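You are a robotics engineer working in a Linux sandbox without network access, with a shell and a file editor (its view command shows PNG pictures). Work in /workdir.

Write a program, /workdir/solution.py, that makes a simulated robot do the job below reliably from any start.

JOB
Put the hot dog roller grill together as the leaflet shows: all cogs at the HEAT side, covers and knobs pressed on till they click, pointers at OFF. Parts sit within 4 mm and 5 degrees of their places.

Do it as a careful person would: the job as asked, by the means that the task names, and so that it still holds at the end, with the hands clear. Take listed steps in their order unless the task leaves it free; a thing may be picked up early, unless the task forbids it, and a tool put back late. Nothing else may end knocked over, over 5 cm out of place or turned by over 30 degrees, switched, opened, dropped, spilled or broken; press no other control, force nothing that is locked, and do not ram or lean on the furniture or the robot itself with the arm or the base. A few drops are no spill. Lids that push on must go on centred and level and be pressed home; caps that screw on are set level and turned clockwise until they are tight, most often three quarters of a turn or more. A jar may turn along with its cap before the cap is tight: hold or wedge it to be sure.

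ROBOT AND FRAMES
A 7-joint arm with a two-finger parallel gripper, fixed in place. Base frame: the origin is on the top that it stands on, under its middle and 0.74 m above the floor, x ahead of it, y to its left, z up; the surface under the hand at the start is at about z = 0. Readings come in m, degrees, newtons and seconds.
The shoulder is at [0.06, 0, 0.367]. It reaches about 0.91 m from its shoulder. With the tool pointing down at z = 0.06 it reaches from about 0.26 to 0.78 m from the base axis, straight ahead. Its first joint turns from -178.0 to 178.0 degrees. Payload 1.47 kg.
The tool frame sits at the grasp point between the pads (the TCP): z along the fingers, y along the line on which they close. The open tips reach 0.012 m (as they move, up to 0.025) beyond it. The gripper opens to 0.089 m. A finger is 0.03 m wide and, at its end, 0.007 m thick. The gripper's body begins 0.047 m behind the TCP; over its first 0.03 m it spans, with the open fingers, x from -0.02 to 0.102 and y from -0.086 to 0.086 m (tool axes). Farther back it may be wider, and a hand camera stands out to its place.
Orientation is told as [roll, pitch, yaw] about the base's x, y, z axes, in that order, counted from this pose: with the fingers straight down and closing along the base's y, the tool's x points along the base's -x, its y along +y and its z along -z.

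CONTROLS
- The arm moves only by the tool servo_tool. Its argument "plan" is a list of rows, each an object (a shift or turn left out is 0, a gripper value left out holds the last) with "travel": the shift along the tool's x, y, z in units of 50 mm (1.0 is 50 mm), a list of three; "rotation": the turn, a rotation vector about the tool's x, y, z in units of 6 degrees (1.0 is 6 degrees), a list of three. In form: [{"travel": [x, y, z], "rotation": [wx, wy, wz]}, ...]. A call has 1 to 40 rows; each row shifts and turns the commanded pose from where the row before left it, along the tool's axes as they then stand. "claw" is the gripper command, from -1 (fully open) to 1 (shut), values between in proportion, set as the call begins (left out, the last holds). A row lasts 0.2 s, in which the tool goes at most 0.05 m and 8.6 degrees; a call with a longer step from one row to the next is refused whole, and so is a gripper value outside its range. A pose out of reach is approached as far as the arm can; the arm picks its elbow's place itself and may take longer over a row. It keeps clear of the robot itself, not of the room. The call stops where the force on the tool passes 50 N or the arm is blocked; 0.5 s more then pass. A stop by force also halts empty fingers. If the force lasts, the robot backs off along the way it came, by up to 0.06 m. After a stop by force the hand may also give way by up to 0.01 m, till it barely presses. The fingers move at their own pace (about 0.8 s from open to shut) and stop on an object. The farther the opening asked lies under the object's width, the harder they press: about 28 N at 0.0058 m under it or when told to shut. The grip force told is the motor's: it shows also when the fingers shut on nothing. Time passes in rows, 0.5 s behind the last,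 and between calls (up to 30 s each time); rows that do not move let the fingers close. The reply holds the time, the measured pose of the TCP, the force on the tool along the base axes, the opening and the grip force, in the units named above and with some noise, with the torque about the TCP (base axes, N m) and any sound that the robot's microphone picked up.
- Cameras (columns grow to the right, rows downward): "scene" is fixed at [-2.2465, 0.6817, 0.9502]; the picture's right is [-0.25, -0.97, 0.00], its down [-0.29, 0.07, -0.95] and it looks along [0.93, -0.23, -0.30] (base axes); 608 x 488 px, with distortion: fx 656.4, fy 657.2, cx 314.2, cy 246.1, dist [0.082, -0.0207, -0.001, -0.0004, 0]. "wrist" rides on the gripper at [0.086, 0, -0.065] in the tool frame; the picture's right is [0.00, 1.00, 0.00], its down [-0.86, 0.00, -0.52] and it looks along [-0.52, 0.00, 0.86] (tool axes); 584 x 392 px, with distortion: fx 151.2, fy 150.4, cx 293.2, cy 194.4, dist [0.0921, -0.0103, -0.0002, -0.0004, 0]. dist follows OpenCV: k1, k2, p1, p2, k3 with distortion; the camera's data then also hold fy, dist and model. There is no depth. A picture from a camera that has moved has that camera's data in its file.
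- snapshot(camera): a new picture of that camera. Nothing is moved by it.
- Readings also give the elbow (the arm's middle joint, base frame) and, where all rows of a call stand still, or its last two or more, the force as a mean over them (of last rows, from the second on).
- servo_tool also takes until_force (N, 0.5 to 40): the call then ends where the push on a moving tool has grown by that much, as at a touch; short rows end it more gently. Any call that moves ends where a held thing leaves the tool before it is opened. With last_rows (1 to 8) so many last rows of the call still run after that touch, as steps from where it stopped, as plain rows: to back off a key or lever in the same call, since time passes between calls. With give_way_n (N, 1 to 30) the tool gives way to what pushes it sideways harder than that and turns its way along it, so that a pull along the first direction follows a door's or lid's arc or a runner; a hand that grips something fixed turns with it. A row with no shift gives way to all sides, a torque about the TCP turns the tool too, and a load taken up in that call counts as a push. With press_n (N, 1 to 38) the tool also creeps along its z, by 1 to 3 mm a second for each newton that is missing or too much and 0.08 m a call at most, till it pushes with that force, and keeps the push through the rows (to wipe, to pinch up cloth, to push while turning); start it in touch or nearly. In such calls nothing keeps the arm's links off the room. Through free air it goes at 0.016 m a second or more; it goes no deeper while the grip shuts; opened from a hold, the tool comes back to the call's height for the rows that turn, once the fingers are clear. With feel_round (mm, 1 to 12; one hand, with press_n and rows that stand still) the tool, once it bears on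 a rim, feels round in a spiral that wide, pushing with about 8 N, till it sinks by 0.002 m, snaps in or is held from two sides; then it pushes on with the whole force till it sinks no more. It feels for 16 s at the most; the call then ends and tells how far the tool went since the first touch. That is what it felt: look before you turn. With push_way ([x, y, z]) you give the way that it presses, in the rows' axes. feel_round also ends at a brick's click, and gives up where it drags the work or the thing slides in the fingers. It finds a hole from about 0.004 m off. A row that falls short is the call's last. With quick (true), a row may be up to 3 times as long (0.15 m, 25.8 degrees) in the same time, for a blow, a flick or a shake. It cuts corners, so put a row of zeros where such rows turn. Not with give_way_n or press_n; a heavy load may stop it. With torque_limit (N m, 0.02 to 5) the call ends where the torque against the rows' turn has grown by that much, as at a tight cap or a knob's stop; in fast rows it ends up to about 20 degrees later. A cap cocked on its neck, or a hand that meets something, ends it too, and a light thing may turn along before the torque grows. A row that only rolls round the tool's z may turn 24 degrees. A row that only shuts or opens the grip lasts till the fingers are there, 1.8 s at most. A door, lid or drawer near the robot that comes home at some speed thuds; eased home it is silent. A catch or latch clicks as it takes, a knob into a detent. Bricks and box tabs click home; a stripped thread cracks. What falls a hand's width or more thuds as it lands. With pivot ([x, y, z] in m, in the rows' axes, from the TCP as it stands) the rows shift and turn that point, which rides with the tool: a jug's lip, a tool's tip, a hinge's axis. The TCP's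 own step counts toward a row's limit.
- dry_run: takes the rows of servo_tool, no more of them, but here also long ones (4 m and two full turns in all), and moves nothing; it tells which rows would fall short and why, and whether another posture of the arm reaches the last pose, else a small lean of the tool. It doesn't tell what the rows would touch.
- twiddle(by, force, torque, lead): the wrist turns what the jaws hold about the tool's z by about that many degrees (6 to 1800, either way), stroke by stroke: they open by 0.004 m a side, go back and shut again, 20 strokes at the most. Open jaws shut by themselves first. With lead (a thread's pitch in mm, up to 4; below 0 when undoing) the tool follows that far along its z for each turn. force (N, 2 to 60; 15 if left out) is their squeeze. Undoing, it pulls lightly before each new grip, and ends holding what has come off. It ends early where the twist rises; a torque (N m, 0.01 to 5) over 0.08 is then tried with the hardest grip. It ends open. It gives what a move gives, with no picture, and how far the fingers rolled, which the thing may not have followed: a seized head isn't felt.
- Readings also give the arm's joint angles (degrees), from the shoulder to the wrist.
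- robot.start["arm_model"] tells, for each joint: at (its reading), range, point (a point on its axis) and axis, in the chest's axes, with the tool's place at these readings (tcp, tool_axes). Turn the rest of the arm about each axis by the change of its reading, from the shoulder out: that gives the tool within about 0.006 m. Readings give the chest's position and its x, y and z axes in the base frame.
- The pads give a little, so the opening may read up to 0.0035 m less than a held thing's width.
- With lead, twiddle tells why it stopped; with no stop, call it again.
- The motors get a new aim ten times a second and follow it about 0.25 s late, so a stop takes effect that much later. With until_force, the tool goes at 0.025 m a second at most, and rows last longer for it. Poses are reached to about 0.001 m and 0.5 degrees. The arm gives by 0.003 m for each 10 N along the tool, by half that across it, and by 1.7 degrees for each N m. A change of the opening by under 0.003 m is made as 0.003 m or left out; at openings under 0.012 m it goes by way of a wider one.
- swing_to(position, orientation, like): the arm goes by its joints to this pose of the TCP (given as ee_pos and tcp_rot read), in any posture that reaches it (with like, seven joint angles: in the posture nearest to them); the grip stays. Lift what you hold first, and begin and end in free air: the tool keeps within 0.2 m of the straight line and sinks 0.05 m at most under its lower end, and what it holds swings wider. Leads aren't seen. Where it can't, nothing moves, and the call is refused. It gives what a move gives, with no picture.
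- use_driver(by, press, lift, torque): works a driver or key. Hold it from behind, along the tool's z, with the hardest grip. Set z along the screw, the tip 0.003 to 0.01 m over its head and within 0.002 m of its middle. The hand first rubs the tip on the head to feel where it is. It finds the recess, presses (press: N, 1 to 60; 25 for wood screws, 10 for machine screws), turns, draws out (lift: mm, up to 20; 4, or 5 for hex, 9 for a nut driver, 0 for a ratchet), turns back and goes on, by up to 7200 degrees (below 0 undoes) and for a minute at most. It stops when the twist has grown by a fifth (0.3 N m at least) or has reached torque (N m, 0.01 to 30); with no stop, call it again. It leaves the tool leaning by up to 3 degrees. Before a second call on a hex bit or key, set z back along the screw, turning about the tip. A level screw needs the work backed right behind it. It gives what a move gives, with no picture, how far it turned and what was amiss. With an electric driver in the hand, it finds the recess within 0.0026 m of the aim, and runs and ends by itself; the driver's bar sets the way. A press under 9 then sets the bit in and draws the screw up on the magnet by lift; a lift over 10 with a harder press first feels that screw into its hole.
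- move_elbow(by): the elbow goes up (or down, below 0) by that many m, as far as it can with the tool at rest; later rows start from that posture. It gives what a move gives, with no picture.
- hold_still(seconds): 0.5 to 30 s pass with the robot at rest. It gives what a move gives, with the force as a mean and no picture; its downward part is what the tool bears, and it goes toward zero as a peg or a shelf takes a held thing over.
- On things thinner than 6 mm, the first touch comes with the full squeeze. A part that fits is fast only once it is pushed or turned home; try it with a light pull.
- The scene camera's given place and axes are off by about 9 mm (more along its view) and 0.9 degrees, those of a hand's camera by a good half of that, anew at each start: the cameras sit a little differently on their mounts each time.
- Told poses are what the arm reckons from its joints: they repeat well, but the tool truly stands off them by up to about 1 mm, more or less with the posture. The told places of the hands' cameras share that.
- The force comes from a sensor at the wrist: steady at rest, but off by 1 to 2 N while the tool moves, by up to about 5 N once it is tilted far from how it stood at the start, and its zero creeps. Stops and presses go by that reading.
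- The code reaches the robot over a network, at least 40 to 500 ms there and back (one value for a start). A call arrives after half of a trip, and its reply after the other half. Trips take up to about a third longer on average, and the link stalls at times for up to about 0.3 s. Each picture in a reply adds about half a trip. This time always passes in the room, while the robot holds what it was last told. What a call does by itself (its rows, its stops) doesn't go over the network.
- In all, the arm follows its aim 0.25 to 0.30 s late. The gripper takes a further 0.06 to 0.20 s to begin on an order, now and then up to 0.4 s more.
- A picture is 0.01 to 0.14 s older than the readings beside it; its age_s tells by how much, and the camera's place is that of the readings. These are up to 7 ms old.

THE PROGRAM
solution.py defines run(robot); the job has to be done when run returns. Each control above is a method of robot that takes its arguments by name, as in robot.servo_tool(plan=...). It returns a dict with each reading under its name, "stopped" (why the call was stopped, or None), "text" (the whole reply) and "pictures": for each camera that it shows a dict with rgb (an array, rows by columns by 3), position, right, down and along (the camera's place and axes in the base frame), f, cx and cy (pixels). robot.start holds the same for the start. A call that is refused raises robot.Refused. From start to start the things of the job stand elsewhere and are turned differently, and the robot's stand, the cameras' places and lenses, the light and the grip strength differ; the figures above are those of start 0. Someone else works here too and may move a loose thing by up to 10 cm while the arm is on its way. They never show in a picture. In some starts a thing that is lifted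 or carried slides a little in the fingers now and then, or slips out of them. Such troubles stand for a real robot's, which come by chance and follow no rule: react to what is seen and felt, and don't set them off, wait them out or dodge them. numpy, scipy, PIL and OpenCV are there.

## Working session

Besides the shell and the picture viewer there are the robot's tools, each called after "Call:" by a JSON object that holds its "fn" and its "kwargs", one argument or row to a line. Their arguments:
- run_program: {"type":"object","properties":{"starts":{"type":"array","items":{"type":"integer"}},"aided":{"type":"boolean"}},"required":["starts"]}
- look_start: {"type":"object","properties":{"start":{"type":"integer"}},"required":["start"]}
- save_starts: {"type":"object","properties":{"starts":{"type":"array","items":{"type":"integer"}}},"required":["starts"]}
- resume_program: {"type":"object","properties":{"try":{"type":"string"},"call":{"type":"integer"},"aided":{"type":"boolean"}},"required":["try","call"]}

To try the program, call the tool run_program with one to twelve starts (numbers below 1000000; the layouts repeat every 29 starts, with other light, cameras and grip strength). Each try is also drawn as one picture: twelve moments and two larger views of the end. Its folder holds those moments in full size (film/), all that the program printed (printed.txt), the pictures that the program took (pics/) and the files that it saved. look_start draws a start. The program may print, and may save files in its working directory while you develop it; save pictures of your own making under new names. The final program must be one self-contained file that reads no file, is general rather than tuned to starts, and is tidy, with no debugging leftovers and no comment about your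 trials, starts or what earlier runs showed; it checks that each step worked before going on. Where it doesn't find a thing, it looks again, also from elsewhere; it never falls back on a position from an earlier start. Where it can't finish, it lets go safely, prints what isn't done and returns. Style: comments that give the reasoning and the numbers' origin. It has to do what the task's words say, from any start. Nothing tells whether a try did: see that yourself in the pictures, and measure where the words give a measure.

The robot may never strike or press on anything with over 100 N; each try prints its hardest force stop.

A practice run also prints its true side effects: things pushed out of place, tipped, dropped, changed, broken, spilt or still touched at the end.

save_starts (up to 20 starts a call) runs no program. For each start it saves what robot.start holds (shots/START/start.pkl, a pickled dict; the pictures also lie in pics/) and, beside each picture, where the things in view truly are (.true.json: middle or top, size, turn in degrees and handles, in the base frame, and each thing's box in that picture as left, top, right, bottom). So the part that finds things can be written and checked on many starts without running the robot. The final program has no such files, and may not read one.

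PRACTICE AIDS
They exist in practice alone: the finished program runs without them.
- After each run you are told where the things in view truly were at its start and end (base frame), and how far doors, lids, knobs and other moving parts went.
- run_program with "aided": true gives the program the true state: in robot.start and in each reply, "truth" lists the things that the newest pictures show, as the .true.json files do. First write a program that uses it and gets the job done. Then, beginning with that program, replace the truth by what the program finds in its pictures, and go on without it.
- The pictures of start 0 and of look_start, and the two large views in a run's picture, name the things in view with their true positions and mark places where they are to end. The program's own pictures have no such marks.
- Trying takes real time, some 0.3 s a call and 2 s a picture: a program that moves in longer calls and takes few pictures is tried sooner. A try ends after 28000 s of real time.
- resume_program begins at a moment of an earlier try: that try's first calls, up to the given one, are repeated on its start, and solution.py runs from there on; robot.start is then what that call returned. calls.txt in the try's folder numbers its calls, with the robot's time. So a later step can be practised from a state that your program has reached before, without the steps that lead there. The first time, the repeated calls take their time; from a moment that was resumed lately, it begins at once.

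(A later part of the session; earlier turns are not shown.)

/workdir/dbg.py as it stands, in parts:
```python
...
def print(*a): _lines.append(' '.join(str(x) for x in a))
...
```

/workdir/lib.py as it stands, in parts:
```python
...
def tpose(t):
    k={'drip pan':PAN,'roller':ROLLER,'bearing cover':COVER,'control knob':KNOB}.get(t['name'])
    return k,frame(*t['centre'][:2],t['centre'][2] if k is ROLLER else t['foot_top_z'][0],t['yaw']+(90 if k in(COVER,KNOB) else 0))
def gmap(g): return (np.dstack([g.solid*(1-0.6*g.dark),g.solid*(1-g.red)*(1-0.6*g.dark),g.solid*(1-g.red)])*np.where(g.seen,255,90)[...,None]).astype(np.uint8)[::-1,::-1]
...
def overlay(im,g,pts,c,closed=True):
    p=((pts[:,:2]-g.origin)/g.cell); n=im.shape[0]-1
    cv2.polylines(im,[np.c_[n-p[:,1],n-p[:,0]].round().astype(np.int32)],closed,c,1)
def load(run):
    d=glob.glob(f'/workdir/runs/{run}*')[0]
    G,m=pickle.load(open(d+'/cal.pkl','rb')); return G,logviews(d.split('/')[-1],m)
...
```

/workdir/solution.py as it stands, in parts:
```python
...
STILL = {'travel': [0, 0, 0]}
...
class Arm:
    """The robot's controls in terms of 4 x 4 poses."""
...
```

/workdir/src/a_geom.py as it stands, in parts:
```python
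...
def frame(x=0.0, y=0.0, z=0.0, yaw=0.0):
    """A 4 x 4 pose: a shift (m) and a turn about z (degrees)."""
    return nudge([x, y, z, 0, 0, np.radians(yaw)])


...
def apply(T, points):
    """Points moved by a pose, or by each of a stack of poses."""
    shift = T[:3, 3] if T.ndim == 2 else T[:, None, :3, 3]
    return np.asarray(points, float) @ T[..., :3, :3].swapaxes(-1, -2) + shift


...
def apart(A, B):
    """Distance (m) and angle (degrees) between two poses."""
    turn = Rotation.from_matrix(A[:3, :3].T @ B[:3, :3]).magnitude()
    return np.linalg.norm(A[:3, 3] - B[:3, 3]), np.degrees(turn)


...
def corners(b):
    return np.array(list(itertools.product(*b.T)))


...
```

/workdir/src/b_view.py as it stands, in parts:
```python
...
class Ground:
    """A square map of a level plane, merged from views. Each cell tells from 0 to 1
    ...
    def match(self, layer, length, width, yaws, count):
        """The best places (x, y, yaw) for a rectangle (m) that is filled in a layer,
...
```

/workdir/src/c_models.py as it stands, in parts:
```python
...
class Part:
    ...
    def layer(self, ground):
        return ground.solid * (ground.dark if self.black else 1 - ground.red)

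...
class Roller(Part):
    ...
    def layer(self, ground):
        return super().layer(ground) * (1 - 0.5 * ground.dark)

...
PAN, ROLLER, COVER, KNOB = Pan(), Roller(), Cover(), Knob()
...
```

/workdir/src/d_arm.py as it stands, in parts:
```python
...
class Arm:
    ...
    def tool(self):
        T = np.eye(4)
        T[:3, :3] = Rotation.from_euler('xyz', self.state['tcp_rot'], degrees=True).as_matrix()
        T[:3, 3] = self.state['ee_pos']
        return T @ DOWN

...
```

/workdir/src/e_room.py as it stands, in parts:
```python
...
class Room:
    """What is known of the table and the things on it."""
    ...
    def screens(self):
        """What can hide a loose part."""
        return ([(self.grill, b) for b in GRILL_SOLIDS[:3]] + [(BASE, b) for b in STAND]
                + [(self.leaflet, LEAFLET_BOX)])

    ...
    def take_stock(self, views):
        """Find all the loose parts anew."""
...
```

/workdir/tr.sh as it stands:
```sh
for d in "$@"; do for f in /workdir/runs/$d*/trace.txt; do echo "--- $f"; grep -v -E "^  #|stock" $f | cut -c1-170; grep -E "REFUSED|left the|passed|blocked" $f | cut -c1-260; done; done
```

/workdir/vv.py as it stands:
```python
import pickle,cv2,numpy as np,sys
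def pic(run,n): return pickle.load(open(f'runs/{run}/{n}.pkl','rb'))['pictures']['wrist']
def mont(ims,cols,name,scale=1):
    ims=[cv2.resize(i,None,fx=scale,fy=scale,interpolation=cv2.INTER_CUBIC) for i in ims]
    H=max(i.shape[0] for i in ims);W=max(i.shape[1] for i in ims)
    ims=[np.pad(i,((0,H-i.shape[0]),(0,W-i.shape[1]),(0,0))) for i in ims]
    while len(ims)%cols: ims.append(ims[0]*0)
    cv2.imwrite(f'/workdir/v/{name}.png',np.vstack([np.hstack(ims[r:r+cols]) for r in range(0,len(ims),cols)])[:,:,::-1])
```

```bash
cd /workdir && cat lib.py t9.py; grep -n "stock\|TROUBLE" runs/018_start3[0356]/trace.txt | cut -d/ -f2- | sed 's/\/trace.txt//' | cut -c1-150
```

```text
import glob,pickle,sys,os
for _f in sorted(glob.glob('/workdir/src/[a-y]_*.py')): exec(compile(open(_f).read(),_f,'exec'))
from vv import mont
def toolpose(r):
    T=np.eye(4); T[:3,:3]=Rotation.from_euler('xyz',r['tcp_rot'],degrees=True).as_matrix()@np.diag([-1.,1,-1]); T[:3,3]=r['ee_pos']; return T
def oldview(run,n,mount):
    d=pickle.load(open(f'/workdir/runs/{run}/{n}.pkl','rb'))
    v=View(d['pictures']['wrist'],toolpose(d['last']),d['last']['finger_gap'],mount); v.info=d; return v
def draw(v,model,pose,screens=(),S=3,reach=2,im=None):
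    if im is None: im=cv2.resize(v.rgb,None,fx=S,fy=S,interpolation=cv2.INTER_CUBIC).clip(0,255).astype(np.uint8)
    for ch,P,n in visible_edges(v,model,pose,screens):
        uv=v.pixels(apply(pose,P))
        o,w=find_edges(v,ch,uv,n,reach)
        for u,oo,ww in zip(uv,o,w):
            c=(0,0,255) if ww<0.15 else ((0,255,0) if abs(oo)<0.7 else (255,0,255))
            cv2.circle(im,tuple(((u+.5)*S*8-4).astype(int)),8,c,-1,cv2.LINE_AA,3)
    return im
def ortho(v,T,O,ex,ey,w,h,res,step=10,lab=''):
    O=np.array(O,float); ex=np.array(ex,float); ey=np.array(ey,float)
    a=(np.arange(int(w/res))+.5)*res; b=(np.arange(int(h/res))+.5)*res
    u=v.pixels(apply(T,(O+a[None,:,None]*ex+b[:,None,None]*ey)*MM)).astype(np.float32)
    im=cv2.remap(v.rgb,u[...,0],u[...,1],cv2.INTER_CUBIC).clip(0,255).astype(np.uint8); ov=im.copy()
    a0=O@np.abs(ex); b0=O@np.abs(ey); sa=ex.sum(); sb=ey.sum()
    for t in range(-300,300,step):
        x=int((t-a0)*sa/res); y=int((t-b0)*sb/res)
        for I in (im,ov):
            if 0<=x<im.shape[1]: cv2.putText(I,str(t),(x+1,10),0,0.33,(0,255,255))
            if 0<=y<im.shape[0]: cv2.putText(I,str(t),(0,y-1),0,0.33,(0,255,255))
        if 0<=x<im.shape[1]: cv2.line(ov,(x,0),(x,9999),(0,255,255),1)
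        if 0<=y<im.shape[0]: cv2.line(ov,(0,y),(9999,y),(0,255,255),1)
    im=cv2.addWeighted(im,0.75,ov,0.25,0); cv2.putText(im,lab,(30,28),0,0.5,(255,255,0))
    return im
def logviews(run,mount):
    L=pickle.load(open(glob.glob(f'/workdir/runs/{run}*/log.pkl')[0],'rb')); V={}; last=L[0][2]
    for i,(n,k,o) in enumerate(L):
        if isinstance(o,dict) and 'ee_pos' in o: last=o
        if n in('snapshot','start'):
            V[i]=View(o['pictures']['wrist'],toolpose(last),last['finger_gap'],mount); V[i].truth=o.get('truth')
    return V
def u8(v): return v.rgb.astype(np.uint8)

def tpose(t):
    k={'drip pan':PAN,'roller':ROLLER,'bearing cover':COVER,'control knob':KNOB}.get(t['name'])
    return k,frame(*t['centre'][:2],t['centre'][2] if k is ROLLER else t['foot_top_z'][0],t['yaw']+(90 if k in(COVER,KNOB) else 0))
def gmap(g): return (np.dstack([g.solid*(1-0.6*g.dark),g.solid*(1-g.red)*(1-0.6*g.dark),g.solid*(1-g.red)])*np.where(g.seen,255,90)[...,None]).astype(np.uint8)[::-1,::-1]
def survey(run):
    d=glob.glob(f'/workdir/runs/{run}*')[0]
    G,m=pickle.load(open(d+'/cal.pkl','rb')); V=logviews(d.split('/')[-1],m); V.pop(0)
    S=list(V.values())[:7]; T={}
    for v in S:
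        for x in v.truth or []: T[(x['name'],tuple(x['centre']))]=x
    return G,S,list(T.values())
def foot(t):
    return apply(frame(*t['centre'][:2],0,t['yaw']),np.array([[1,1,0],[-1,1,0],[-1,-1,0],[1,-1,0]])*np.array(t['size'])/2)
def overlay(im,g,pts,c,closed=True):
    p=((pts[:,:2]-g.origin)/g.cell); n=im.shape[0]-1
    cv2.polylines(im,[np.c_[n-p[:,1],n-p[:,0]].round().astype(np.int32)],closed,c,1)
def load(run):
    d=glob.glob(f'/workdir/runs/{run}*')[0]
    G,m=pickle.load(open(d+'/cal.pkl','rb')); return G,logviews(d.split('/')[-1],m)
def heldviews(V,name):
    out=[]
    for i,v in V.items():
        T=[t for t in v.truth or [] if t['name']==name]
        k=T and tpose(T[0])[0]
        if T and abs(v.gap-k.width)<0.002:
            t=min(T,key=lambda t:np.linalg.norm((np.array(t['centre'])-v.tool[:3,3])))
            p=frame(*t['centre'],tpose(t)[1][0,0]*0+heading(tpose(t)[1][:,0]))@frame(z=-k.bulk.mean(0)[2])
            if np.linalg.norm(p[:3,3]-v.tool[:3,3])<0.1: out.append((i,v,p,t))
    return out
from lib import *
import time
ims=[]
for run in sys.argv[1:]:
    G,S,T=survey(run); t0=time.time()
    G2,sh=fit(S,grill_edges,G,(5,5,0,0,0,2),(3,2,1.5),calibrate=True); m=S[0].mount
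    print(run,round(sh,2),(G2[:2,3]-G[:2,3])*1000,m[:3,3].round(4)*1000,Rotation.from_matrix(m[:3,:3]).as_rotvec(degrees=True).round(2))
    room=Room(S,G2); room.take_stock(S); g=room.ground
    t=[t for t in T if t['name']=='grill leaflet'][0]; L=inv(frame(*t['centre'][:2],0,t['yaw']))@room.leaflet@inv(LEAFLET_FACE)
    print(' leaflet err',(L[:2,3]*1000).round(),round(heading(L[:,0]),1),'time',round(time.time()-t0,1))
    TP=[tpose(x) for x in T]
    for k,p in room.loose:
        q=min([q for kk,q in TP if kk is k],key=lambda q:apart(p,q)[0])
        print('  ',k.name,((inv(q)@p)[:3,3]*1000).round(1),round(heading((inv(q)@p)[:,0]),1))
    a=gmap(g).copy()
    for k,p in room.loose: overlay(a,g,apply(p,corners(k.bulk)[[0,2,6,4]]),(0,255,0))
    ims+= [a]
mont(ims,4,'a',1)
018_start30:26:    stock drip pan [ 0.167 -0.486  0.   ] 60 0.96 0.0
018_start30:27:    stock drip pan [0.296 0.063 0.   ] 77 0.62 0.0
018_start30:28:    stock bearing cover [ 0.364 -0.505  0.   ] 88 1.0 0.0
018_start30:29:    stock bearing cover [ 0.435 -0.531  0.   ] 85 0.98 0.0
018_start30:30:    stock roller [0.292 0.186 0.024] -13 0.65 0.0
018_start30:31:    stock roller [0.248 0.001 0.024] 167 0.62 0.26
018_start30:32:    stock control knob [ 0.205 -0.689  0.   ] -162 0.94 0.0
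018_start30:33:    stock control knob [ 0.39  -0.691  0.   ] -43 0.91 0.0
018_start30:109:TROUBLE roller: no roller is to be seen
018_start30:126:    stock bearing cover [ 0.363 -0.504  0.   ] 88 0.99 0.0
018_start30:127:    stock bearing cover [ 0.437 -0.531  0.   ] 85 0.87 0.0
018_start30:128:    stock roller [0.282 0.14  0.024] 165 0.71 0.0
018_start30:129:    stock roller [0.246 0.001 0.024] 167 0.68 0.0
018_start30:130:    stock roller [0.27  0.093 0.024] -14 0.66 0.0
018_start30:131:    stock roller [0.26  0.048 0.024] -14 0.64 0.0
018_start30:132:    stock roller [-0.045 -0.808  0.024] 180 0.39 0.0
018_start30:133:    stock roller [-0.156 -0.574  0.014] 91 0.37 0.0
018_start30:134:    stock roller [-0.139 -0.714  0.014] -94 0.32 0.0
018_start30:135:    stock control knob [ 0.205 -0.69   0.   ] -155 0.96 0.0
018_start30:234:TROUBLE roller: the part slipped out of the fingers
018_start30:254:    stock bearing cover [ 0.436 -0.531  0.   ] 85 0.97 0.0
018_start30:255:    stock bearing cover [ 0.364 -0.504  0.   ] 88 0.86 0.0
018_start30:256:    stock roller [0.258 0.047 0.024] -13 0.69 0.0
018_start30:257:    stock roller [ 0.247 -0.     0.024] 168 0.64 0.0
018_start30:258:    stock roller [ 0.058 -0.825  0.014] 4 0.35 0.0
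018_start30:259:    stock control knob [ 0.206 -0.689  0.   ] -163 0.98 0.0
018_start30:260:    stock control knob [ 0.39  -0.691  0.   ] -42 0.87 0.0
018_start30:442:TROUBLE control knob: the control knob is not where it was seen
018_start30:463:    stock roller [0.653 0.124 0.014] -90 0.43 0.0
018_start30:464:    stock roller [-0.147 -0.681  0.014] 88 0.39 0.0
018_start30:465:    stock control knob [ 0.39  -0.694  0.   ] 0 1.0 0.0
018_start30:538:TROUBLE control knob: no control knob is to be seen
018_start30:555:    stock roller [-0.048 -0.824  0.024] 0 0.37 0.0
018_start30:556:    stock roller [ 0.135 -0.819  0.024] -180 0.37 0.0
018_start30:557:    stock control knob [ 0.204 -0.782  0.   ] -160 0.94 0.0
018_start30:575:TROUBLE control knob: the part slipped out of the fingers
018_start30:597:    stock roller [0.652 0.145 0.014] 90 0.42 0.0
018_start30:598:    stock roller [-0.134 -0.674  0.024] 92 0.33 0.0
018_start30:599:    stock roller [ 0.103 -0.797  0.024] -174 0.33 0.0
018_start30:600:TROUBLE control knob: no control knob is to be seen
018_start30:616:    stock roller [ 0.282 -0.825  0.024] 0 0.41 0.0
018_start30:617:    stock roller [-0.023 -0.826  0.024] -180 0.33 0.0
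018_start30:618:    stock control knob [ 0.205 -0.782  0.   ] -156 0.9 0.0
018_start33:27:    stock drip pan [ 0.212 -0.159  0.   ] 27 0.82 0.0
018_start33:28:    stock drip pan [0.277 0.471 0.   ] 67 0.51 0.0
018_start33:29:    stock bearing cover [ 0.38  -0.199  0.   ] 91 0.97 0.0
018_start33:30:    stock bearing cover [ 0.528 -0.216  0.   ] 114 0.94 0.0
018_start33:31:    stock bearing cover [0.187 0.733 0.   ] 0 0.54 0.0
018_start33:32:    stock roller [0.327 0.521 0.024] -23 0.67 0.0
018_start33:33:    stock roller [0.272 0.395 0.024] -22 0.62 0.0
018_start33:34:    stock roller [0.307 0.479 0.024] 157 0.59 0.0
018_start33:35:    stock roller [0.291 0.437 0.024] -22 0.53 0.0
018_start33:36:    stock roller [0.253 0.35  0.024] 157 0.49 0.0
018_start33:37:    stock roller [-0.082 -0.356  0.024] 91 0.44 0.0
018_start33:38:    stock roller [ 0.218 -0.239  0.024] 27 0.38 0.26
018_start33:39:    stock control knob [ 0.341 -0.388  0.   ] -28 0.94 0.0
018_start33:400:TROUBLE control knob: no control knob is to be seen
018_start33:417:    stock roller [0.055 0.711 0.014] 179 0.46 0.0
018_start33:418:    stock roller [ 0.146 -0.47   0.024] 0 0.38 0.0
018_start33:419:TROUBLE control knob: no control knob is to be seen
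018_start33:434:    stock roller [0.695 0.39  0.014] 90 0.38 0.0
018_start33:435:    stock roller [-0.104  0.486  0.024] 90 0.37 0.0
018_start33:436:    stock roller [0.695 0.501 0.014] -90 0.36 0.0
018_start33:437:TROUBLE control knob: no control knob is to be seen
018_start33:453:    stock roller [0.139 0.699 0.024] 180 0.41 0.0
018_start33:454:    stock roller [ 0.436 -0.484  0.014] -180 0.35 0.0
018_start33:455:    stock control knob [ 0.216 -0.333  0.   ] -18 1.0 0.0
018_start35:27:    stock drip pan [ 0.139 -0.253  0.   ] 78 0.88 0.0
018_start35:28:    stock bearing cover [ 0.322 -0.25   0.   ] 64 0.99 0.0
018_start35:29:    stock bearing cover [ 0.453 -0.323  0.   ] 113 0.97 0.0
018_start35:30:    stock roller [0.295 0.408 0.024] 2 0.74 0.0
018_start35:31:    stock roller [0.301 0.22  0.024] -178 0.71 0.0
018_start35:32:    stock roller [0.3   0.268 0.024] 2 0.65 0.0
018_start35:33:    stock roller [0.298 0.315 0.024] 3 0.65 0.0
018_start35:34:    stock roller [0.296 0.362 0.024] -178 0.61 0.0
018_start35:35:    stock roller [-0.087 -0.312  0.024] -90 0.47 0.0
018_start35:36:    stock control knob [ 0.357 -0.466  0.   ] 95 1.0 0.0
018_start35:37:    stock control knob [ 0.185 -0.398  0.   ] 30 0.94 0.0
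018_start35:167:TROUBLE roller: the part slipped out of the fingers
018_start35:186:    stock drip pan [0.507 0.659 0.   ] 90 0.55 0.0
018_start35:187:    stock bearing cover [ 0.453 -0.323  0.   ] 113 0.99 0.0
018_start35:188:    stock roller [0.299 0.313 0.024] 2 0.72 0.0
018_start35:189:    stock roller [0.299 0.266 0.024] 2 0.68 0.0
018_start35:190:    stock roller [0.301 0.218 0.024] -178 0.67 0.0
018_start35:191:    stock roller [-0.092 -0.471  0.024] -88 0.48 0.0
018_start35:192:    stock roller [ 0.378 -0.574  0.014] -180 0.34 0.0
018_start35:193:    stock control knob [ 0.357 -0.466  0.   ] 108 0.99 0.0
018_start35:194:    stock control knob [ 0.185 -0.398  0.   ] 30 0.94 0.0
018_start35:345:TROUBLE bearing cover: no bearing cover is to be seen
018_start35:361:    stock roller [0.698 0.365 0.014] 90 0.41 0.0
018_start35:362:    stock roller [-0.095  0.489  0.024] 90 0.39 0.0
018_start35:363:    stock control knob [ 0.357 -0.466  0.   ] 102 1.0 0.0
018_start35:364:    stock control knob [ 0.185 -0.398  0.   ] 37 0.98 0.0
018_start35:365:TROUBLE bearing cover: no bearing cover is to be seen
018_start35:380:    stock bearing cover [ 0.322 -0.25   0.   ] 64 0.99 0.0
018_start35:381:    stock roller [ 0.482 -0.571  0.014] -180 0.37 0.0
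018_start35:382:    stock roller [0.371 0.624 0.014] 179 0.31 0.0
018_start35:383:    stock control knob [ 0.357 -0.466  0.   ] 99 1.0 0.0
018_start35:384:    stock control knob [ 0.185 -0.398  0.   ] 34 0.95 0.0
018_start36:27:    stock drip pan [ 0.128 -0.565  0.   ] -3 1.0 0.0
018_start36:28:    stock bearing cover [ 0.329 -0.571  0.   ] 93 0.99 0.0
018_start36:29:    stock bearing cover [ 0.554 -0.615  0.   ] 50 0.98 0.0
018_start36:30:    stock roller [0.21  0.148 0.024] 29 0.73 0.0
018_start36:31:    stock roller [ 0.302 -0.015  0.024] -152 0.67 0.0
018_start36:32:    stock roller [0.234 0.108 0.024] -152 0.67 0.0
018_start36:33:    stock roller [0.28  0.025 0.024] 30 0.66 0.0
018_start36:34:    stock roller [0.256 0.066 0.024] 29 0.65 0.0
018_start36:35:    stock roller [ 0.68  -0.636  0.024] 90 0.35 0.0
018_start36:36:    stock control knob [ 0.27 -0.61  0.  ] 93 1.0 0.0
018_start36:37:    stock control knob [ 0.259 -0.677  0.   ] 93 0.98 0.0
018_start36:327:TROUBLE bearing cover: the fingers missed the bearing cover
018_start36:349:    stock roller [-0.104 -0.301  0.024] -89 0.55 0.0
018_start36:350:    stock roller [-0.096 -0.709  0.014] -91 0.41 0.0
018_start36:351:    stock roller [0.696 0.027 0.024] 90 0.41 0.0
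018_start36:352:    stock control knob [ 0.269 -0.61   0.   ] 90 1.0 0.0
018_start36:353:    stock control knob [ 0.259 -0.678  0.   ] 0 0.89 0.0
018_start36:354:TROUBLE bearing cover: no bearing cover is to be seen
018_start36:369:    stock bearing cover [ 0.56 -0.62  0.  ] 50 1.0 0.0
018_start36:370:    stock bearing cover [ 0.118 -0.009  0.   ] 89 0.74 0.0
018_start36:371:    stock roller [ 0.42  -0.815  0.024] -180 0.4 0.0
018_start36:372:    stock roller [-0.024 -0.828  0.014] 3 0.33 0.0
018_start36:373:    stock control knob [ 0.259 -0.676  0.   ] 93 1.0 0.0
018_start36:374:    stock control knob [ 0.27 -0.61  0.  ] 85 0.99 0.0
018_start36:390:TROUBLE bearing cover: the fingers missed the bearing cover
018_start36:412:    stock roller [0.695 0.211 0.024] -90 0.5 0.0
018_start36:413:    stock roller [-0.099 -0.679  0.014] 91 0.34 0.0
018_start36:414:    stock control knob [ 0.27 -0.61  0.  ] 95 1.0 0.0
018_start36:415:    stock control knob [ 0.259 -0.677  0.   ] 100 0.96 0.0
018_start36:416:TROUBLE bearing cover: no bearing cover is to be seen
018_start36:432:    stock bearing cover [ 0.573 -0.631  0.   ] 47 1.0 0.0
018_start36:433:    stock roller [ 0.162 -0.825  0.014] 177 0.32 0.0
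018_start36:434:    stock roller [-0.105 -0.358  0.024] -90 0.31 0.0
018_start36:435:    stock control knob [ 0.27 -0.61  0.  ] 92 1.0 0.0
018_start36:436:    stock control knob [ 0.259 -0.677  0.   ] 93 1.0 0.0
018_start36:452:TROUBLE bearing cover: the fingers missed the bearing cover
018_start36:473:    stock roller [-0.097 -0.655  0.014] 94 0.36 0.0
018_start36:474:    stock control knob [ 0.27 -0.61  0.  ] 93 1.0 0.0
018_start36:475:    stock control knob [ 0.259 -0.677  0.   ] 101 1.0 0.0
018_start36:476:TROUBLE bearing cover: no bearing cover is to be seen
```

```bash
cd /workdir && cat > t16.py <<'EOF'
# offline: detection on every survey of some runs
from lib import *
import time,re
def surveys(run):
    G,V=load(run); V.pop(0); ks=list(V)
    out=[ks[:7]]; cur=[]
    for k in ks[7:]:
        v=V[k]
        if v.gap>0.08 and v.tool[2,3]>0.285:
            cur.append(k)
            if len(cur)==4: out.append(cur); cur=[]
        else: cur=[]
    return G,V,out
def truths(S):
    T={}
    for v in S:
        for x in v.truth or []: T[(x['name'],tuple(np.round(x['centre'],2)))]=x
    return list(T.values())
if __name__=='__main__':
    import builtins; P=builtins.print
    globals()['print']=lambda *a:None
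    import lib; lib.print=lambda *a:None
    for run in sys.argv[1:]:
        G,V,SS=surveys(run); room=Room([V[k] for k in SS[0]],G)
        for ks in SS:
            S=[V[k] for k in ks]; t0=time.time(); room.take_stock(S)
            TP=[(tpose(x),x) for x in truths(S) if tpose(x)[0] and x['centre'][2]<0.04]
            miss=[(k.name[-6:],np.round(q[:2,3],2).tolist()) for (k,q),x in TP if not any(kk is k and apart(p,q)[0]<0.012 for kk,p in room.loose)]
            false=[(k.name[-6:],np.round(p[:2,3],2).tolist()) for k,p in room.loose if not any(kk is k and apart(p,q)[0]<0.012 for (kk,q),x in TP)]
            P(run,ks[0],len(TP),'MISS',miss,'FALSE',false,round(time.time()-t0,1))
EOF
(python3 t16.py 018_start30 018_start33 > /tmp/a.txt &  python3 t16.py 018_start35 018_start36 > /tmp/b.txt; wait; cat /tmp/a.txt /tmp/b.txt)
```

```text
018_start30 4 10 MISS [('roller', [0.28, 0.14]), ('roller', [0.27, 0.09]), ('roller', [0.26, 0.05]), ('roller', [0.25, 0.0])] FALSE [('ip pan', [0.3, 0.06])] 12.1
018_start30 81 8 MISS [('l knob', [0.39, -0.69])] FALSE [] 8.8
018_start30 172 6 MISS [] FALSE [] 10.0
018_start30 320 2 MISS [('l knob', [0.2, -0.78])] FALSE [('roller', [0.65, 0.12])] 8.1
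018_start30 388 1 MISS [] FALSE [] 9.1
018_start30 420 1 MISS [('l knob', [0.2, -0.78])] FALSE [('roller', [0.65, 0.15])] 7.6
018_start30 435 1 MISS [] FALSE [('roller', [0.28, -0.83])] 8.3
018_start33 4 10 MISS [('l knob', [0.22, -0.33])] FALSE [('roller', [-0.08, -0.36])] 11.8
018_start33 287 1 MISS [('l knob', [0.22, -0.33])] FALSE [('roller', [0.06, 0.71])] 7.3
018_start33 301 1 MISS [('l knob', [0.22, -0.33])] FALSE [] 10.3
018_start33 316 1 MISS [] FALSE [('roller', [0.14, 0.7])] 4.3
018_start35 4 10 MISS [] FALSE [('roller', [-0.09, -0.31])] 12.3
018_start35 123 7 MISS [(' cover', [0.32, -0.25])] FALSE [('roller', [-0.09, -0.47])] 10.2
018_start35 244 3 MISS [(' cover', [0.32, -0.25])] FALSE [('roller', [0.7, 0.37])] 7.5
018_start35 259 3 MISS [] FALSE [] 9.2
018_start36 4 10 MISS [] FALSE [] 11.9
018_start36 241 3 MISS [(' cover', [0.56, -0.62])] FALSE [('roller', [-0.1, -0.3]), ('roller', [-0.1, -0.71]), ('roller', [0.7, 0.03])] 7.5
018_start36 255 3 MISS [] FALSE [(' cover', [0.12, -0.01]), ('roller', [0.42, -0.81])] 9.2
018_start36 288 3 MISS [(' cover', [0.57, -0.63])] FALSE [('roller', [0.7, 0.21])] 5.4
018_start36 303 3 MISS [] FALSE [] 7.4
018_start36 335 3 MISS [(' cover', [0.58, -0.64])] FALSE [] 10.6
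```

```bash
cd /workdir && cat > t17.py <<'EOF'
from t16 import *
import lib; lib.print=lambda *a:None
ims=[]
for run,k0,kind in [('018_start33',287,KNOB),('018_start35',123,COVER),('018_start36',241,COVER),('018_start30',420,KNOB)]:
    G,V,SS=surveys(run); room=Room([V[k] for k in SS[0]],G)
    S=[V[k] for k in [s for s in SS if s[0]==k0][0]]
    g=Ground(S,room.hue,(0.25,0),0.9,0.014,screens=room.screens()); a=gmap(g).copy()
    g.seen&=room.off_table<0.005
    L=kind.layer(g); b=(np.dstack([L,L,g.seen*0.3+L*0.7])*255).astype(np.uint8)[::-1,::-1].copy()
    for x,y,yaw in g.match(L,*kind.size,kind.yaws,12):
        overlay(b,g,apply(frame(x,y,0,yaw),corners(kind.bulk*1.5)[[0,2,6,4]]),(0,255,0))
    for t in truths(S):
        if t['name']==kind.name: overlay(b,g,apply(tpose(t)[1],corners(kind.bulk*2)[[0,2,6,4]]),(255,0,0))
    ims+=[a,b]
mont(ims,4,'a',1)
EOF
python3 t17.py; cat vv.py
```

```text
import pickle,cv2,numpy as np,sys
def pic(run,n): return pickle.load(open(f'runs/{run}/{n}.pkl','rb'))['pictures']['wrist']
def mont(ims,cols,name,scale=1):
    ims=[cv2.resize(i,None,fx=scale,fy=scale,interpolation=cv2.INTER_CUBIC) for i in ims]
    H=max(i.shape[0] for i in ims);W=max(i.shape[1] for i in ims)
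    ims=[np.pad(i,((0,H-i.shape[0]),(0,W-i.shape[1]),(0,0))) for i in ims]
    while len(ims)%cols: ims.append(ims[0]*0)
    cv2.imwrite(f'/workdir/v/{name}.png',np.vstack([np.hstack(ims[r:r+cols]) for r in range(0,len(ims),cols)])[:,:,::-1])
```

View /workdir/v/a.png

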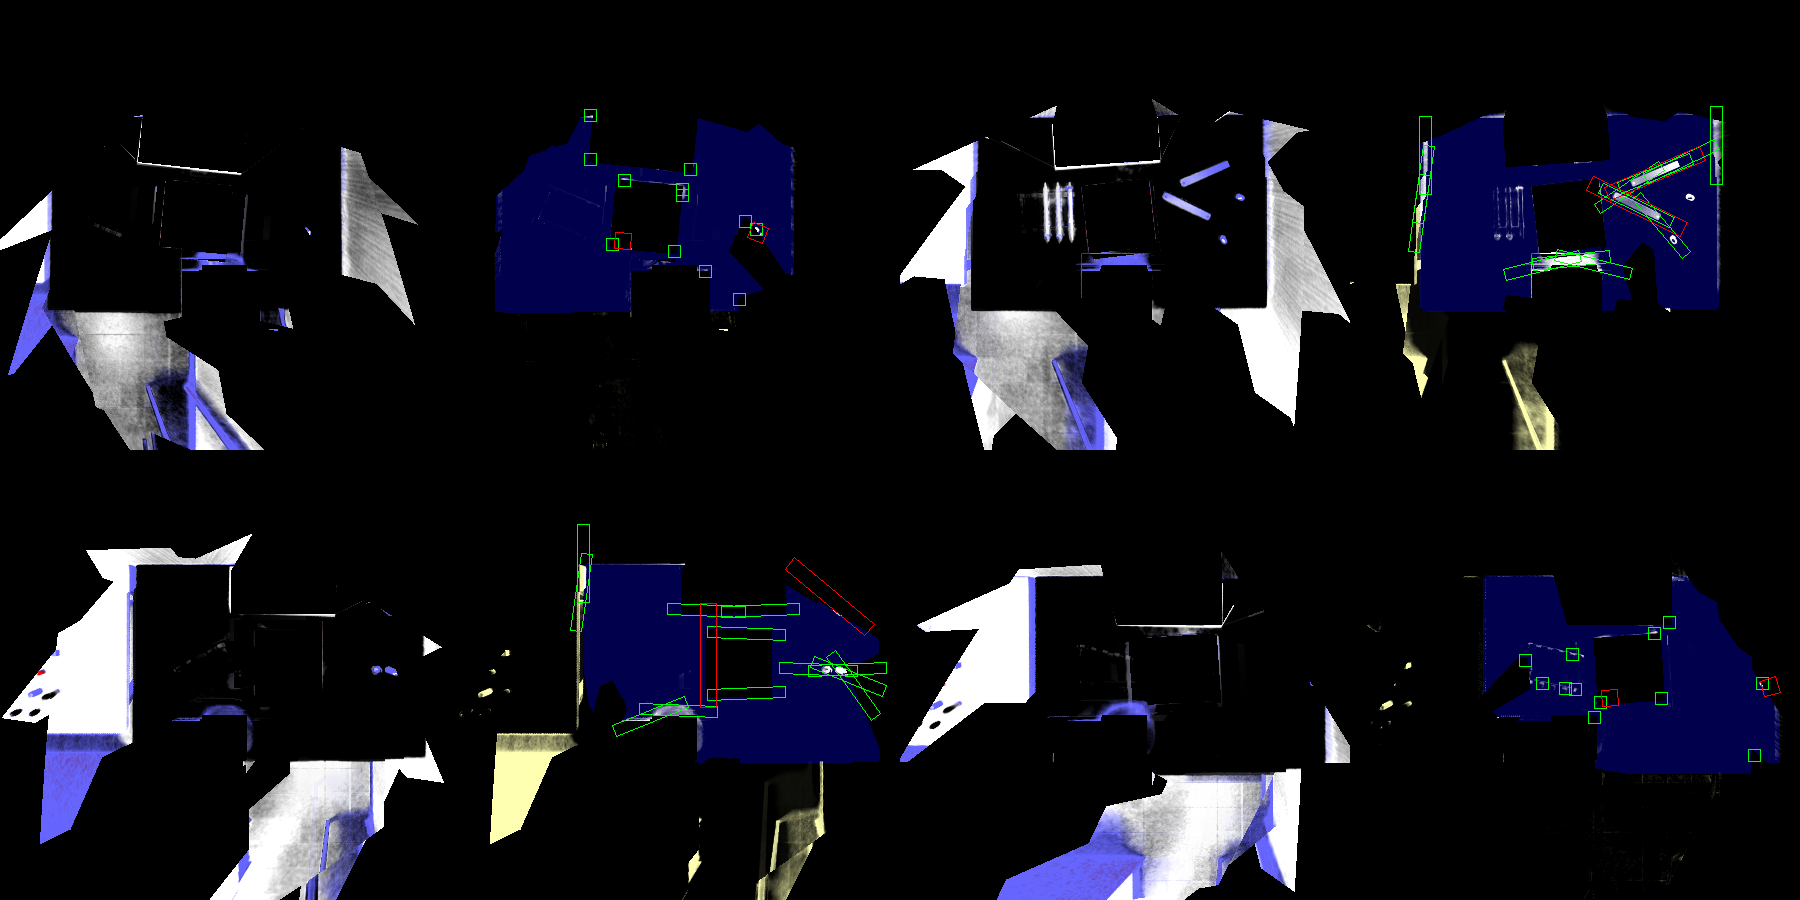

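```bash
cd /workdir && cat > e5.py <<'EOF'
def run(robot):
    arm=Arm(robot)
    way=(arm.tool[:3,:3].T@[0,0,-1]).tolist()
    robot.hold_still(seconds=0.5)
    for n in (10,16,22,28,34,38):
        robot.servo_tool(plan=[STILL]*10,press_n=n,push_way=way)
    robot.servo_tool(plan=[{'travel':[0,0,-0.25]}])
    robot.snapshot(camera='wrist')
EOF
cat > ex.sh <<'EOF'
cd /workdir; cat src/[a-y]_*.py $1 dbg.py > solution.py; python3 -m py_compile solution.py
EOF
sh ex.sh e5.py; head -3 runs/018_start35/calls.txt; sed -n 322,326p runs/018_start35/calls.txt | cut -c1-200
```

```text
1 2.1 s servo_tool
2 6.0 s swing_to
3 7.4 s servo_tool
322 631.1 s servo_tool
323 634.3 s servo_tool
324 636.9 s servo_tool
325 638.8 s servo_tool
326 640.1 s servo_tool
```

Call:
{"fn": "resume_program", "kwargs": {
  "try": "018_start35",
  "call": 323,
  "aided": true
}}

```text
start 35: the program ran to its end; ended at 655 s after 9 calls; force stops 1, the hardest at 50 N; side effects: hr knob0 is still touched; picture: runs/019_start35/film.png
truly, at the start (base frame, m): roller grill middle [0.286, 0.023, 0.055], turned -84.0 degrees; drip pan middle [0.139, -0.254, 0.009], turned -102.0 degrees; roller middle [0.294, 0.409, 0.024], turned 2.0 degrees; roller middle [0.296, 0.361, 0.024], turned -178.0 degrees; roller middle [0.298, 0.315, 0.024], turned 2.0 degrees; roller middle [0.3, 0.268, 0.024], turned 2.0 degrees; roller middle [0.302, 0.22, 0.024], turned -178.0 degrees; bearing cover middle [0.322, -0.25, 0.008], turned -26.0 degrees; bearing cover middle [0.453, -0.322, 0.008], turned 23.0 degrees; control knob middle [0.357, -0.466, 0.01], turned 8.0 degrees; grill leaflet middle [0.58, 0.074, 0.133], turned -86.0 degrees; drying cradle middle [0.298, 0.314, 0.012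], turned -88.0 degrees
truly, at the end (base frame, m): roller grill middle [0.286, 0.023, 0.055], turned -84.0 degrees; drip pan middle [0.315, 0.026, 0.059], turned -83.0 degrees; roller middle [0.387, 0.035, 0.086], turned -84.0 degrees; roller middle [0.352, 0.029, 0.086], turned -84.0 degrees; roller middle [0.316, 0.027, 0.086], turned -84.0 degrees; roller middle [0.28, 0.023, 0.086], turned -84.0 degrees; roller middle [0.244, 0.018, 0.086], turned -84.0 degrees; bearing cover middle [0.329, -0.093, 0.108], turned 96.0 degrees; bearing cover middle [0.302, 0.146, 0.108], turned 96.0 degrees; control knob middle [0.357, -0.466, 0.01], turned 8.0 degrees; drying cradle middle [0.299, 0.312, 0.012], turned -88.0 degrees; grill leaflet middle [0.58, 0.074, 0.133], turned -86.0 degrees
```

Call:
{"fn": "resume_program", "kwargs": {
  "try": "018_start30",
  "call": 298,
  "aided": true
}}

```text
start 30: the program ran to its end; ended at 477 s after 9 calls; force stops 0; side effects: hr base is still touched; hr cover1 is still touched; picture: runs/020_start30/film.png
truly, at the start (base frame, m): roller grill middle [0.27, -0.219, 0.055], turned -86.0 degrees; roller middle [0.292, 0.185, 0.024], turned -14.0 degrees; roller middle [0.281, 0.138, 0.024], turned 166.0 degrees; roller middle [0.27, 0.093, 0.024], turned -14.0 degrees; roller middle [0.259, 0.048, 0.024], turned -14.0 degrees; roller middle [0.248, 0.001, 0.024], turned 166.0 degrees; bearing cover middle [0.361, -0.506, 0.008], turned -3.0 degrees; bearing cover middle [0.433, -0.532, 0.008], turned -6.0 degrees; control knob middle [0.387, -0.692, 0.01], turned -138.0 degrees; grill leaflet middle [0.537, -0.183, 0.133], turned -91.0 degrees; drying cradle middle [0.27, 0.093, 0.012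], turned -104.0 degrees
truly, at the end (base frame, m): roller grill middle [0.27, -0.22, 0.055], turned -86.0 degrees; drip pan middle [0.301, -0.218, 0.059], turned -86.0 degrees; roller middle [0.372, -0.213, 0.086], turned -86.0 degrees; roller middle [0.336, -0.216, 0.086], turned -86.0 degrees; roller middle [0.3, -0.217, 0.086], turned -86.0 degrees; roller middle [0.265, -0.219, 0.086], turned -86.0 degrees; roller middle [0.228, -0.222, 0.086], turned -86.0 degrees; bearing cover middle [0.293, -0.098, 0.108], turned 93.0 degrees; control knob middle [0.202, -0.69, 0.01], turned 106.0 degrees; bearing cover middle [0.308, -0.338, 0.11], turned 94.0 degrees; grill leaflet middle [0.537, -0.183, 0.133], turned -91.0 degrees; drying cradle middle [0.27, 0.093, 0.012], turned -103.0 degrees
```

```bash
cd /workdir && ls runs | tail -4; for d in $(ls -d runs/* | tail -2); do cut -c1-330 $d/trace.txt; done
```

```text
018_start35
018_start36
019_start35
020_start30
  #1 hold_ secon=0.5 t636 [172.1 98.8 81.9] [0.1 -12.1 -133.5] F[0.1 -0.8 -0.1] M[-0.03 -0.02 0.01] g30.1 q[76 -13 -47 180 -34 24 17]  
  #2 servo plan=10 press=10 push_=[0.20961856290382178, -0.0034131004391734776, 0.9777772797685209] t638 [172.1 98.4 80.6] [0.1 -12.1 -133.4] F[-1.7 -2.0 11.8] M[0.00 0.10 0.00] g30.1 q[76 -13 -47 180 -33 24 16]  {'heard': 'snap'}
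  #3 servo plan=10 press=16 push_=[0.20961856290382178, -0.0034131004391734776, 0.9777772797685209] t641 [172.2 98.5 80.5] [0.0 -12.3 -133.4] F[-2.6 -2.8 16.7] M[-0.04 0.20 -0.05] g30.1 q[76 -13 -47 180 -33 24 16]  
  #4 servo plan=10 press=22 push_=[0.20961856290382178, -0.0034131004391734776, 0.9777772797685209] t644 [172.2 98.6 80.4] [0.0 -12.5 -133.3] F[-4.5 -4.6 26.5] M[-0.18 0.24 0.07] g30.1 q[77 -12 -47 180 -32 24 15]  
  #5 servo plan=10 press=28 push_=[0.20961856290382178, -0.0034131004391734776, 0.9777772797685209] t647 [172.5 99.1 78.5] [0.1 -12.4 -133.2] F[-3.9 -3.4 26.5] M[-0.12 0.24 0.16] g30.4 q[77 -11 -47 180 -32 23 15]  
  #6 servo plan=10 press=34 push_=[0.20961856290382178, -0.0034131004391734776, 0.9777772797685209] t650 [172.7 99.1 77.7] [0.1 -12.3 -133.2] F[-5.6 -4.4 30.7] M[0.01 0.16 0.08] g30.8 q[78 -11 -48 180 -31 22 15]  
  #7 servo plan=10 press=38 push_=[0.20961856290382178, -0.0034131004391734776, 0.9777772797685209] t654 [172.6 99.2 77.7] [0.1 -12.3 -133.2] F[0.1 -0.6 2.1] M[0.04 -0.02 0.02] g30.8 q[77 -11 -48 180 -31 22 15] stopped in row 10: the force on the tool passed its limit at 50 N (the readings are from after the stop) {'heard': 'pop
  #8 servo plan=1 t655 [174.8 101.5 89.6] [0.1 -12.3 -133.2] F[0.0 -0.5 -0.9] M[0.03 0.00 0.00] g30.8 q[74 -17 -46 180 -34 28 16]  {'stops so far': '1, the hardest at 50 N'}
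  #9 snap
cpu 0.75612276
  #1 hold_ secon=0.5 t460 [322.0 -335.6 132.0] [0.1 -0.4 -176.2] F[-1.2 -0.5 0.4] M[0.03 -0.05 0.00] g30.0 q[-52 13 0 138 -1 29 -55]  
  #2 servo plan=10 press=10 push_=[0.008726535498373935, -0.0017452619091421206, 0.9999604000354534] t463 [322.5 -336.1 131.8] [0.1 -0.5 -176.3] F[-3.6 2.7 9.2] M[0.13 0.07 -0.04] g30.0 q[-52 13 0 138 -1 29 -55]  
  #3 servo plan=10 press=16 push_=[0.008726535498373935, -0.0017452619091421206, 0.9999604000354534] t466 [322.5 -336.2 131.7] [0.1 -0.5 -176.3] F[-4.4 3.8 15.2] M[0.21 0.11 -0.09] g30.0 q[-52 13 0 138 -1 29 -55]  
  #4 servo plan=10 press=22 push_=[0.008726535498373935, -0.0017452619091421206, 0.9999604000354534] t468 [322.5 -336.3 131.6] [0.1 -0.4 -176.4] F[-5.9 5.8 20.0] M[0.24 0.13 -0.10] g30.0 q[-52 13 0 138 -1 29 -55]  
  #5 servo plan=10 press=28 push_=[0.008726535498373935, -0.0017452619091421206, 0.9999604000354534] t471 [321.5 -335.8 130.8] [0.0 -0.4 -176.4] F[-10.8 9.2 28.5] M[0.36 0.08 -0.06] g30.0 q[-52 13 0 138 -1 29 -55]  {'heard': 'snap'}
  #6 servo plan=10 press=34 push_=[0.008726535498373935, -0.0017452619091421206, 0.9999604000354534] t473 [322.6 -336.0 127.7] [-0.1 -0.5 -176.4] F[-10.4 11.7 32.4] M[0.40 0.18 -0.08] g30.0 q[-52 14 0 138 -1 29 -55]  
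  #7 servo plan=10 press=38 push_=[0.008726535498373935, -0.0017452619091421206, 0.9999604000354534] t476 [323.6 -336.1 121.9] [-0.1 -0.1 -176.4] F[-9.6 12.7 36.8] M[0.51 0.03 -0.15] g30.0 q[-52 15 0 138 -0 28 -55]  
  #8 servo plan=1 t476 [324.0 -336.2 123.3] [-0.1 -0.3 -176.4] F[-2.1 3.0 11.7] M[0.29 -0.09 0.00] g30.0 q[-52 15 0 138 -0 28 -55]  {'heard': 'pop'}
  #9 snap
cpu 0.65771642
```

```bash
cd /workdir && cat > e5.py <<'EOF'
def run(robot):
    arm=Arm(robot)
    way=(arm.tool[:3,:3].T@[0,0,-1]).tolist()
    for n in (12,18,24,30):
        r=robot.servo_tool(plan=[STILL]*10,press_n=n,push_way=way,give_way_n=3)
    print(r['text'])
    robot.servo_tool(plan=[STILL],claw=0.1)
    robot.snapshot(camera='wrist')
EOF
sh ex.sh e5.py
```

```text
(no output)
```

Call:
{"fn": "resume_program", "kwargs": {
  "try": "018_start35",
  "call": 323,
  "aided": true
}}

```text
start 35: the program ran to its end; ended at 647 s after 6 calls; force stops 0; side effects: none; picture: runs/021_start35/film.png
truly, at the start (base frame, m): roller grill middle [0.286, 0.023, 0.055], turned -84.0 degrees; drip pan middle [0.139, -0.254, 0.009], turned -102.0 degrees; roller middle [0.294, 0.409, 0.024], turned 2.0 degrees; roller middle [0.296, 0.361, 0.024], turned -178.0 degrees; roller middle [0.298, 0.315, 0.024], turned 2.0 degrees; roller middle [0.3, 0.268, 0.024], turned 2.0 degrees; roller middle [0.302, 0.22, 0.024], turned -178.0 degrees; bearing cover middle [0.322, -0.25, 0.008], turned -26.0 degrees; bearing cover middle [0.453, -0.322, 0.008], turned 23.0 degrees; control knob middle [0.357, -0.466, 0.01], turned 8.0 degrees; grill leaflet middle [0.58, 0.074, 0.133], turned -86.0 degrees; drying cradle middle [0.298, 0.314, 0.012], turned -88.0 degrees
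truly, at the end (base frame, m): roller grill middle [0.286, 0.023, 0.055], turned -84.0 degrees; drip pan middle [0.315, 0.026, 0.059], turned -83.0 degrees; roller middle [0.387, 0.035, 0.086], turned -84.0 degrees; roller middle [0.352, 0.029, 0.086], turned -84.0 degrees; roller middle [0.316, 0.027, 0.086], turned -84.0 degrees; roller middle [0.28, 0.023, 0.086], turned -84.0 degrees; roller middle [0.244, 0.018, 0.086], turned -84.0 degrees; bearing cover middle [0.329, -0.093, 0.108], turned 96.0 degrees; bearing cover middle [0.302, 0.146, 0.108], turned 96.0 degrees; control knob middle [0.357, -0.466, 0.01], turned 8.0 degrees; drying cradle middle [0.299, 0.312, 0.012], turned -88.0 degrees; grill leaflet middle [0.58, 0.074, 0.133], turned -86.0 degrees
```

Call:
{"fn": "resume_program", "kwargs": {
  "try": "018_start30",
  "call": 298,
  "aided": true
}}

```text
start 30: the program ran to its end; ended at 471 s after 6 calls; force stops 0; side effects: none; picture: runs/022_start30/film.png
truly, at the start (base frame, m): roller grill middle [0.27, -0.219, 0.055], turned -86.0 degrees; roller middle [0.292, 0.185, 0.024], turned -14.0 degrees; roller middle [0.281, 0.138, 0.024], turned 166.0 degrees; roller middle [0.27, 0.093, 0.024], turned -14.0 degrees; roller middle [0.259, 0.048, 0.024], turned -14.0 degrees; roller middle [0.248, 0.001, 0.024], turned 166.0 degrees; bearing cover middle [0.361, -0.506, 0.008], turned -3.0 degrees; bearing cover middle [0.433, -0.532, 0.008], turned -6.0 degrees; control knob middle [0.387, -0.692, 0.01], turned -138.0 degrees; grill leaflet middle [0.537, -0.183, 0.133], turned -91.0 degrees; drying cradle middle [0.27, 0.093, 0.012], turned -104.0 degrees
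truly, at the end (base frame, m): roller grill middle [0.27, -0.22, 0.055], turned -86.0 degrees; drip pan middle [0.301, -0.218, 0.059], turned -86.0 degrees; roller middle [0.372, -0.213, 0.086], turned -86.0 degrees; roller middle [0.336, -0.216, 0.086], turned -86.0 degrees; roller middle [0.3, -0.217, 0.086], turned -86.0 degrees; roller middle [0.264, -0.219, 0.086], turned -86.0 degrees; roller middle [0.228, -0.222, 0.086], turned -86.0 degrees; bearing cover middle [0.292, -0.098, 0.108], turned 93.0 degrees; control knob middle [0.202, -0.69, 0.01], turned 106.0 degrees; bearing cover middle [0.308, -0.337, 0.108], turned 94.0 degrees; control knob middle [0.387, -0.692, 0.01], turned -138.0 degrees; grill leaflet middle [0.537, -0.183, 0.133], turned -91.0 degrees; drying cradle middle [0.27, 0.093, 0.012], turned -103.0 degrees
```

```bash
cd /workdir && for d in $(ls -d runs/* | tail -2); do sed 's/push_=\[[^]]*\]//' $d/trace.txt | cut -c1-330; done
```

```text
  #1 servo plan=10 press=12  give_=3 t637 [172.1 98.4 80.5] [0.1 -12.1 -133.4] F[-1.2 -1.4 12.1] M[-0.07 0.07 0.05] g30.1 q[76 -13 -47 180 -33 24 16]  {'heard': 'snap'}
  #2 servo plan=10 press=18  give_=3 t640 [172.1 98.5 80.5] [0.1 -12.1 -133.3] F[-1.4 -0.4 16.4] M[-0.04 0.12 0.12] g30.1 q[76 -13 -47 180 -33 24 16]  
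  #3 servo plan=10 press=24  give_=3 t643 [172.2 98.5 80.3] [0.0 -12.0 -133.1] F[-1.5 -0.6 22.0] M[-0.03 0.18 0.22] g30.1 q[76 -12 -47 180 -33 23 16]  
  #4 servo plan=10 press=30  give_=3 t645 [172.1 98.7 78.7] [0.1 -12.1 -133.1] F[-2.9 -0.4 25.5] M[-0.09 0.15 0.17] g30.4 q[76 -12 -47 180 -32 23 16]  {'out of reach, approached as far as the arm can': "row 5 (row 5: the arm would meet the robot's body; short by 0.0 m and 0.0 degrees)"}
time_s: 644.9
ee_pos: [0.1721, 0.0987, 0.0787]
tcp_rot: [0.1, -12.1, -133.1]
force: [-2.9, -0.4, 25.5]
mean force: [-2.61, -1.93, 27.57]
moment: [-0.09, 0.15, 0.17]
finger_gap: 0.0304
grasp_force: 28.1
joint angles: [76.5, -11.6, -47.2, 180.4, -32.4, 22.6, 15.5]
elbow: [0.092, -0.032, 0.6611]
out of reach, approached as far as the arm can: row 5 (row 5: the arm would meet the robot's body; short by 0.0 m and 0.0 degrees)
joints allow a turn about the tool's z of: [110.0, 0.0]
chest position: [0.0, 0.0001, 0.367]
chest axes: [[1.0, 0.0, 0.0002], [0.0, 1.0, 0.0001], [-0.0002, -0.0001, 1.0]]
  #5 servo plan=1 claw=0.1 t647 [172.1 98.6 78.6] [0.1 -12.0 -133.1] F[-0.1 -0.1 -0.3] M[-0.02 -0.02 0.02] g39.6 q[76 -12 -47 180 -32 22 15]  
  #6 snap
cpu 0.48346741
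  #1 servo plan=10 press=12  give_=3 t462 [322.2 -336.1 131.8] [0.1 -0.5 -176.2] F[-3.0 1.2 11.9] M[0.11 -0.03 -0.01] g30.0 q[-52 13 0 138 -1 29 -55]  
  #2 servo plan=10 press=18  give_=3 t464 [322.0 -336.0 131.7] [0.3 -0.4 -176.2] F[-1.6 1.7 16.8] M[0.13 0.04 -0.04] g30.0 q[-52 13 0 138 -1 29 -55]  
  #3 servo plan=10 press=24  give_=3 t467 [321.5 -335.7 130.7] [0.4 -0.2 -176.3] F[-2.3 2.0 23.8] M[0.27 0.05 0.01] g30.0 q[-52 13 0 138 -1 28 -55]  {'heard': 'snap'}
  #4 servo plan=10 press=30  give_=3 t470 [321.4 -335.6 130.5] [0.7 -0.1 -176.3] F[-2.4 1.8 28.8] M[0.14 0.12 -0.04] g30.0 q[-52 13 -0 139 -1 28 -55]  
time_s: 469.6
ee_pos: [0.3214, -0.3356, 0.1305]
tcp_rot: [0.7, -0.1, -176.3]
force: [-2.4, 1.8, 28.8]
mean force: [-2.85, 2.19, 28.62]
moment: [0.14, 0.12, -0.04]
finger_gap: 0.03
grasp_force: 28.2
joint angles: [-51.9, 12.8, -0.1, 138.8, -1.0, 27.8, -54.8]
elbow: [0.1322, -0.0917, 0.6409]
joints allow a turn about the tool's z of: [270.0, -160.0]
chest position: [-0.0001, 0.0001, 0.367]
chest axes: [[1.0, 0.0, 0.0003], [0.0, 1.0, -0.0003], [-0.0003, 0.0003, 1.0]]
  #5 servo plan=1 claw=0.1 t471 [321.4 -335.5 130.5] [0.7 0.0 -176.3] F[-0.3 -0.3 -0.2] M[0.04 -0.05 0.00] g40.0 q[-52 13 -0 139 -1 28 -55]  
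  #6 snap
cpu 0.50817401
```

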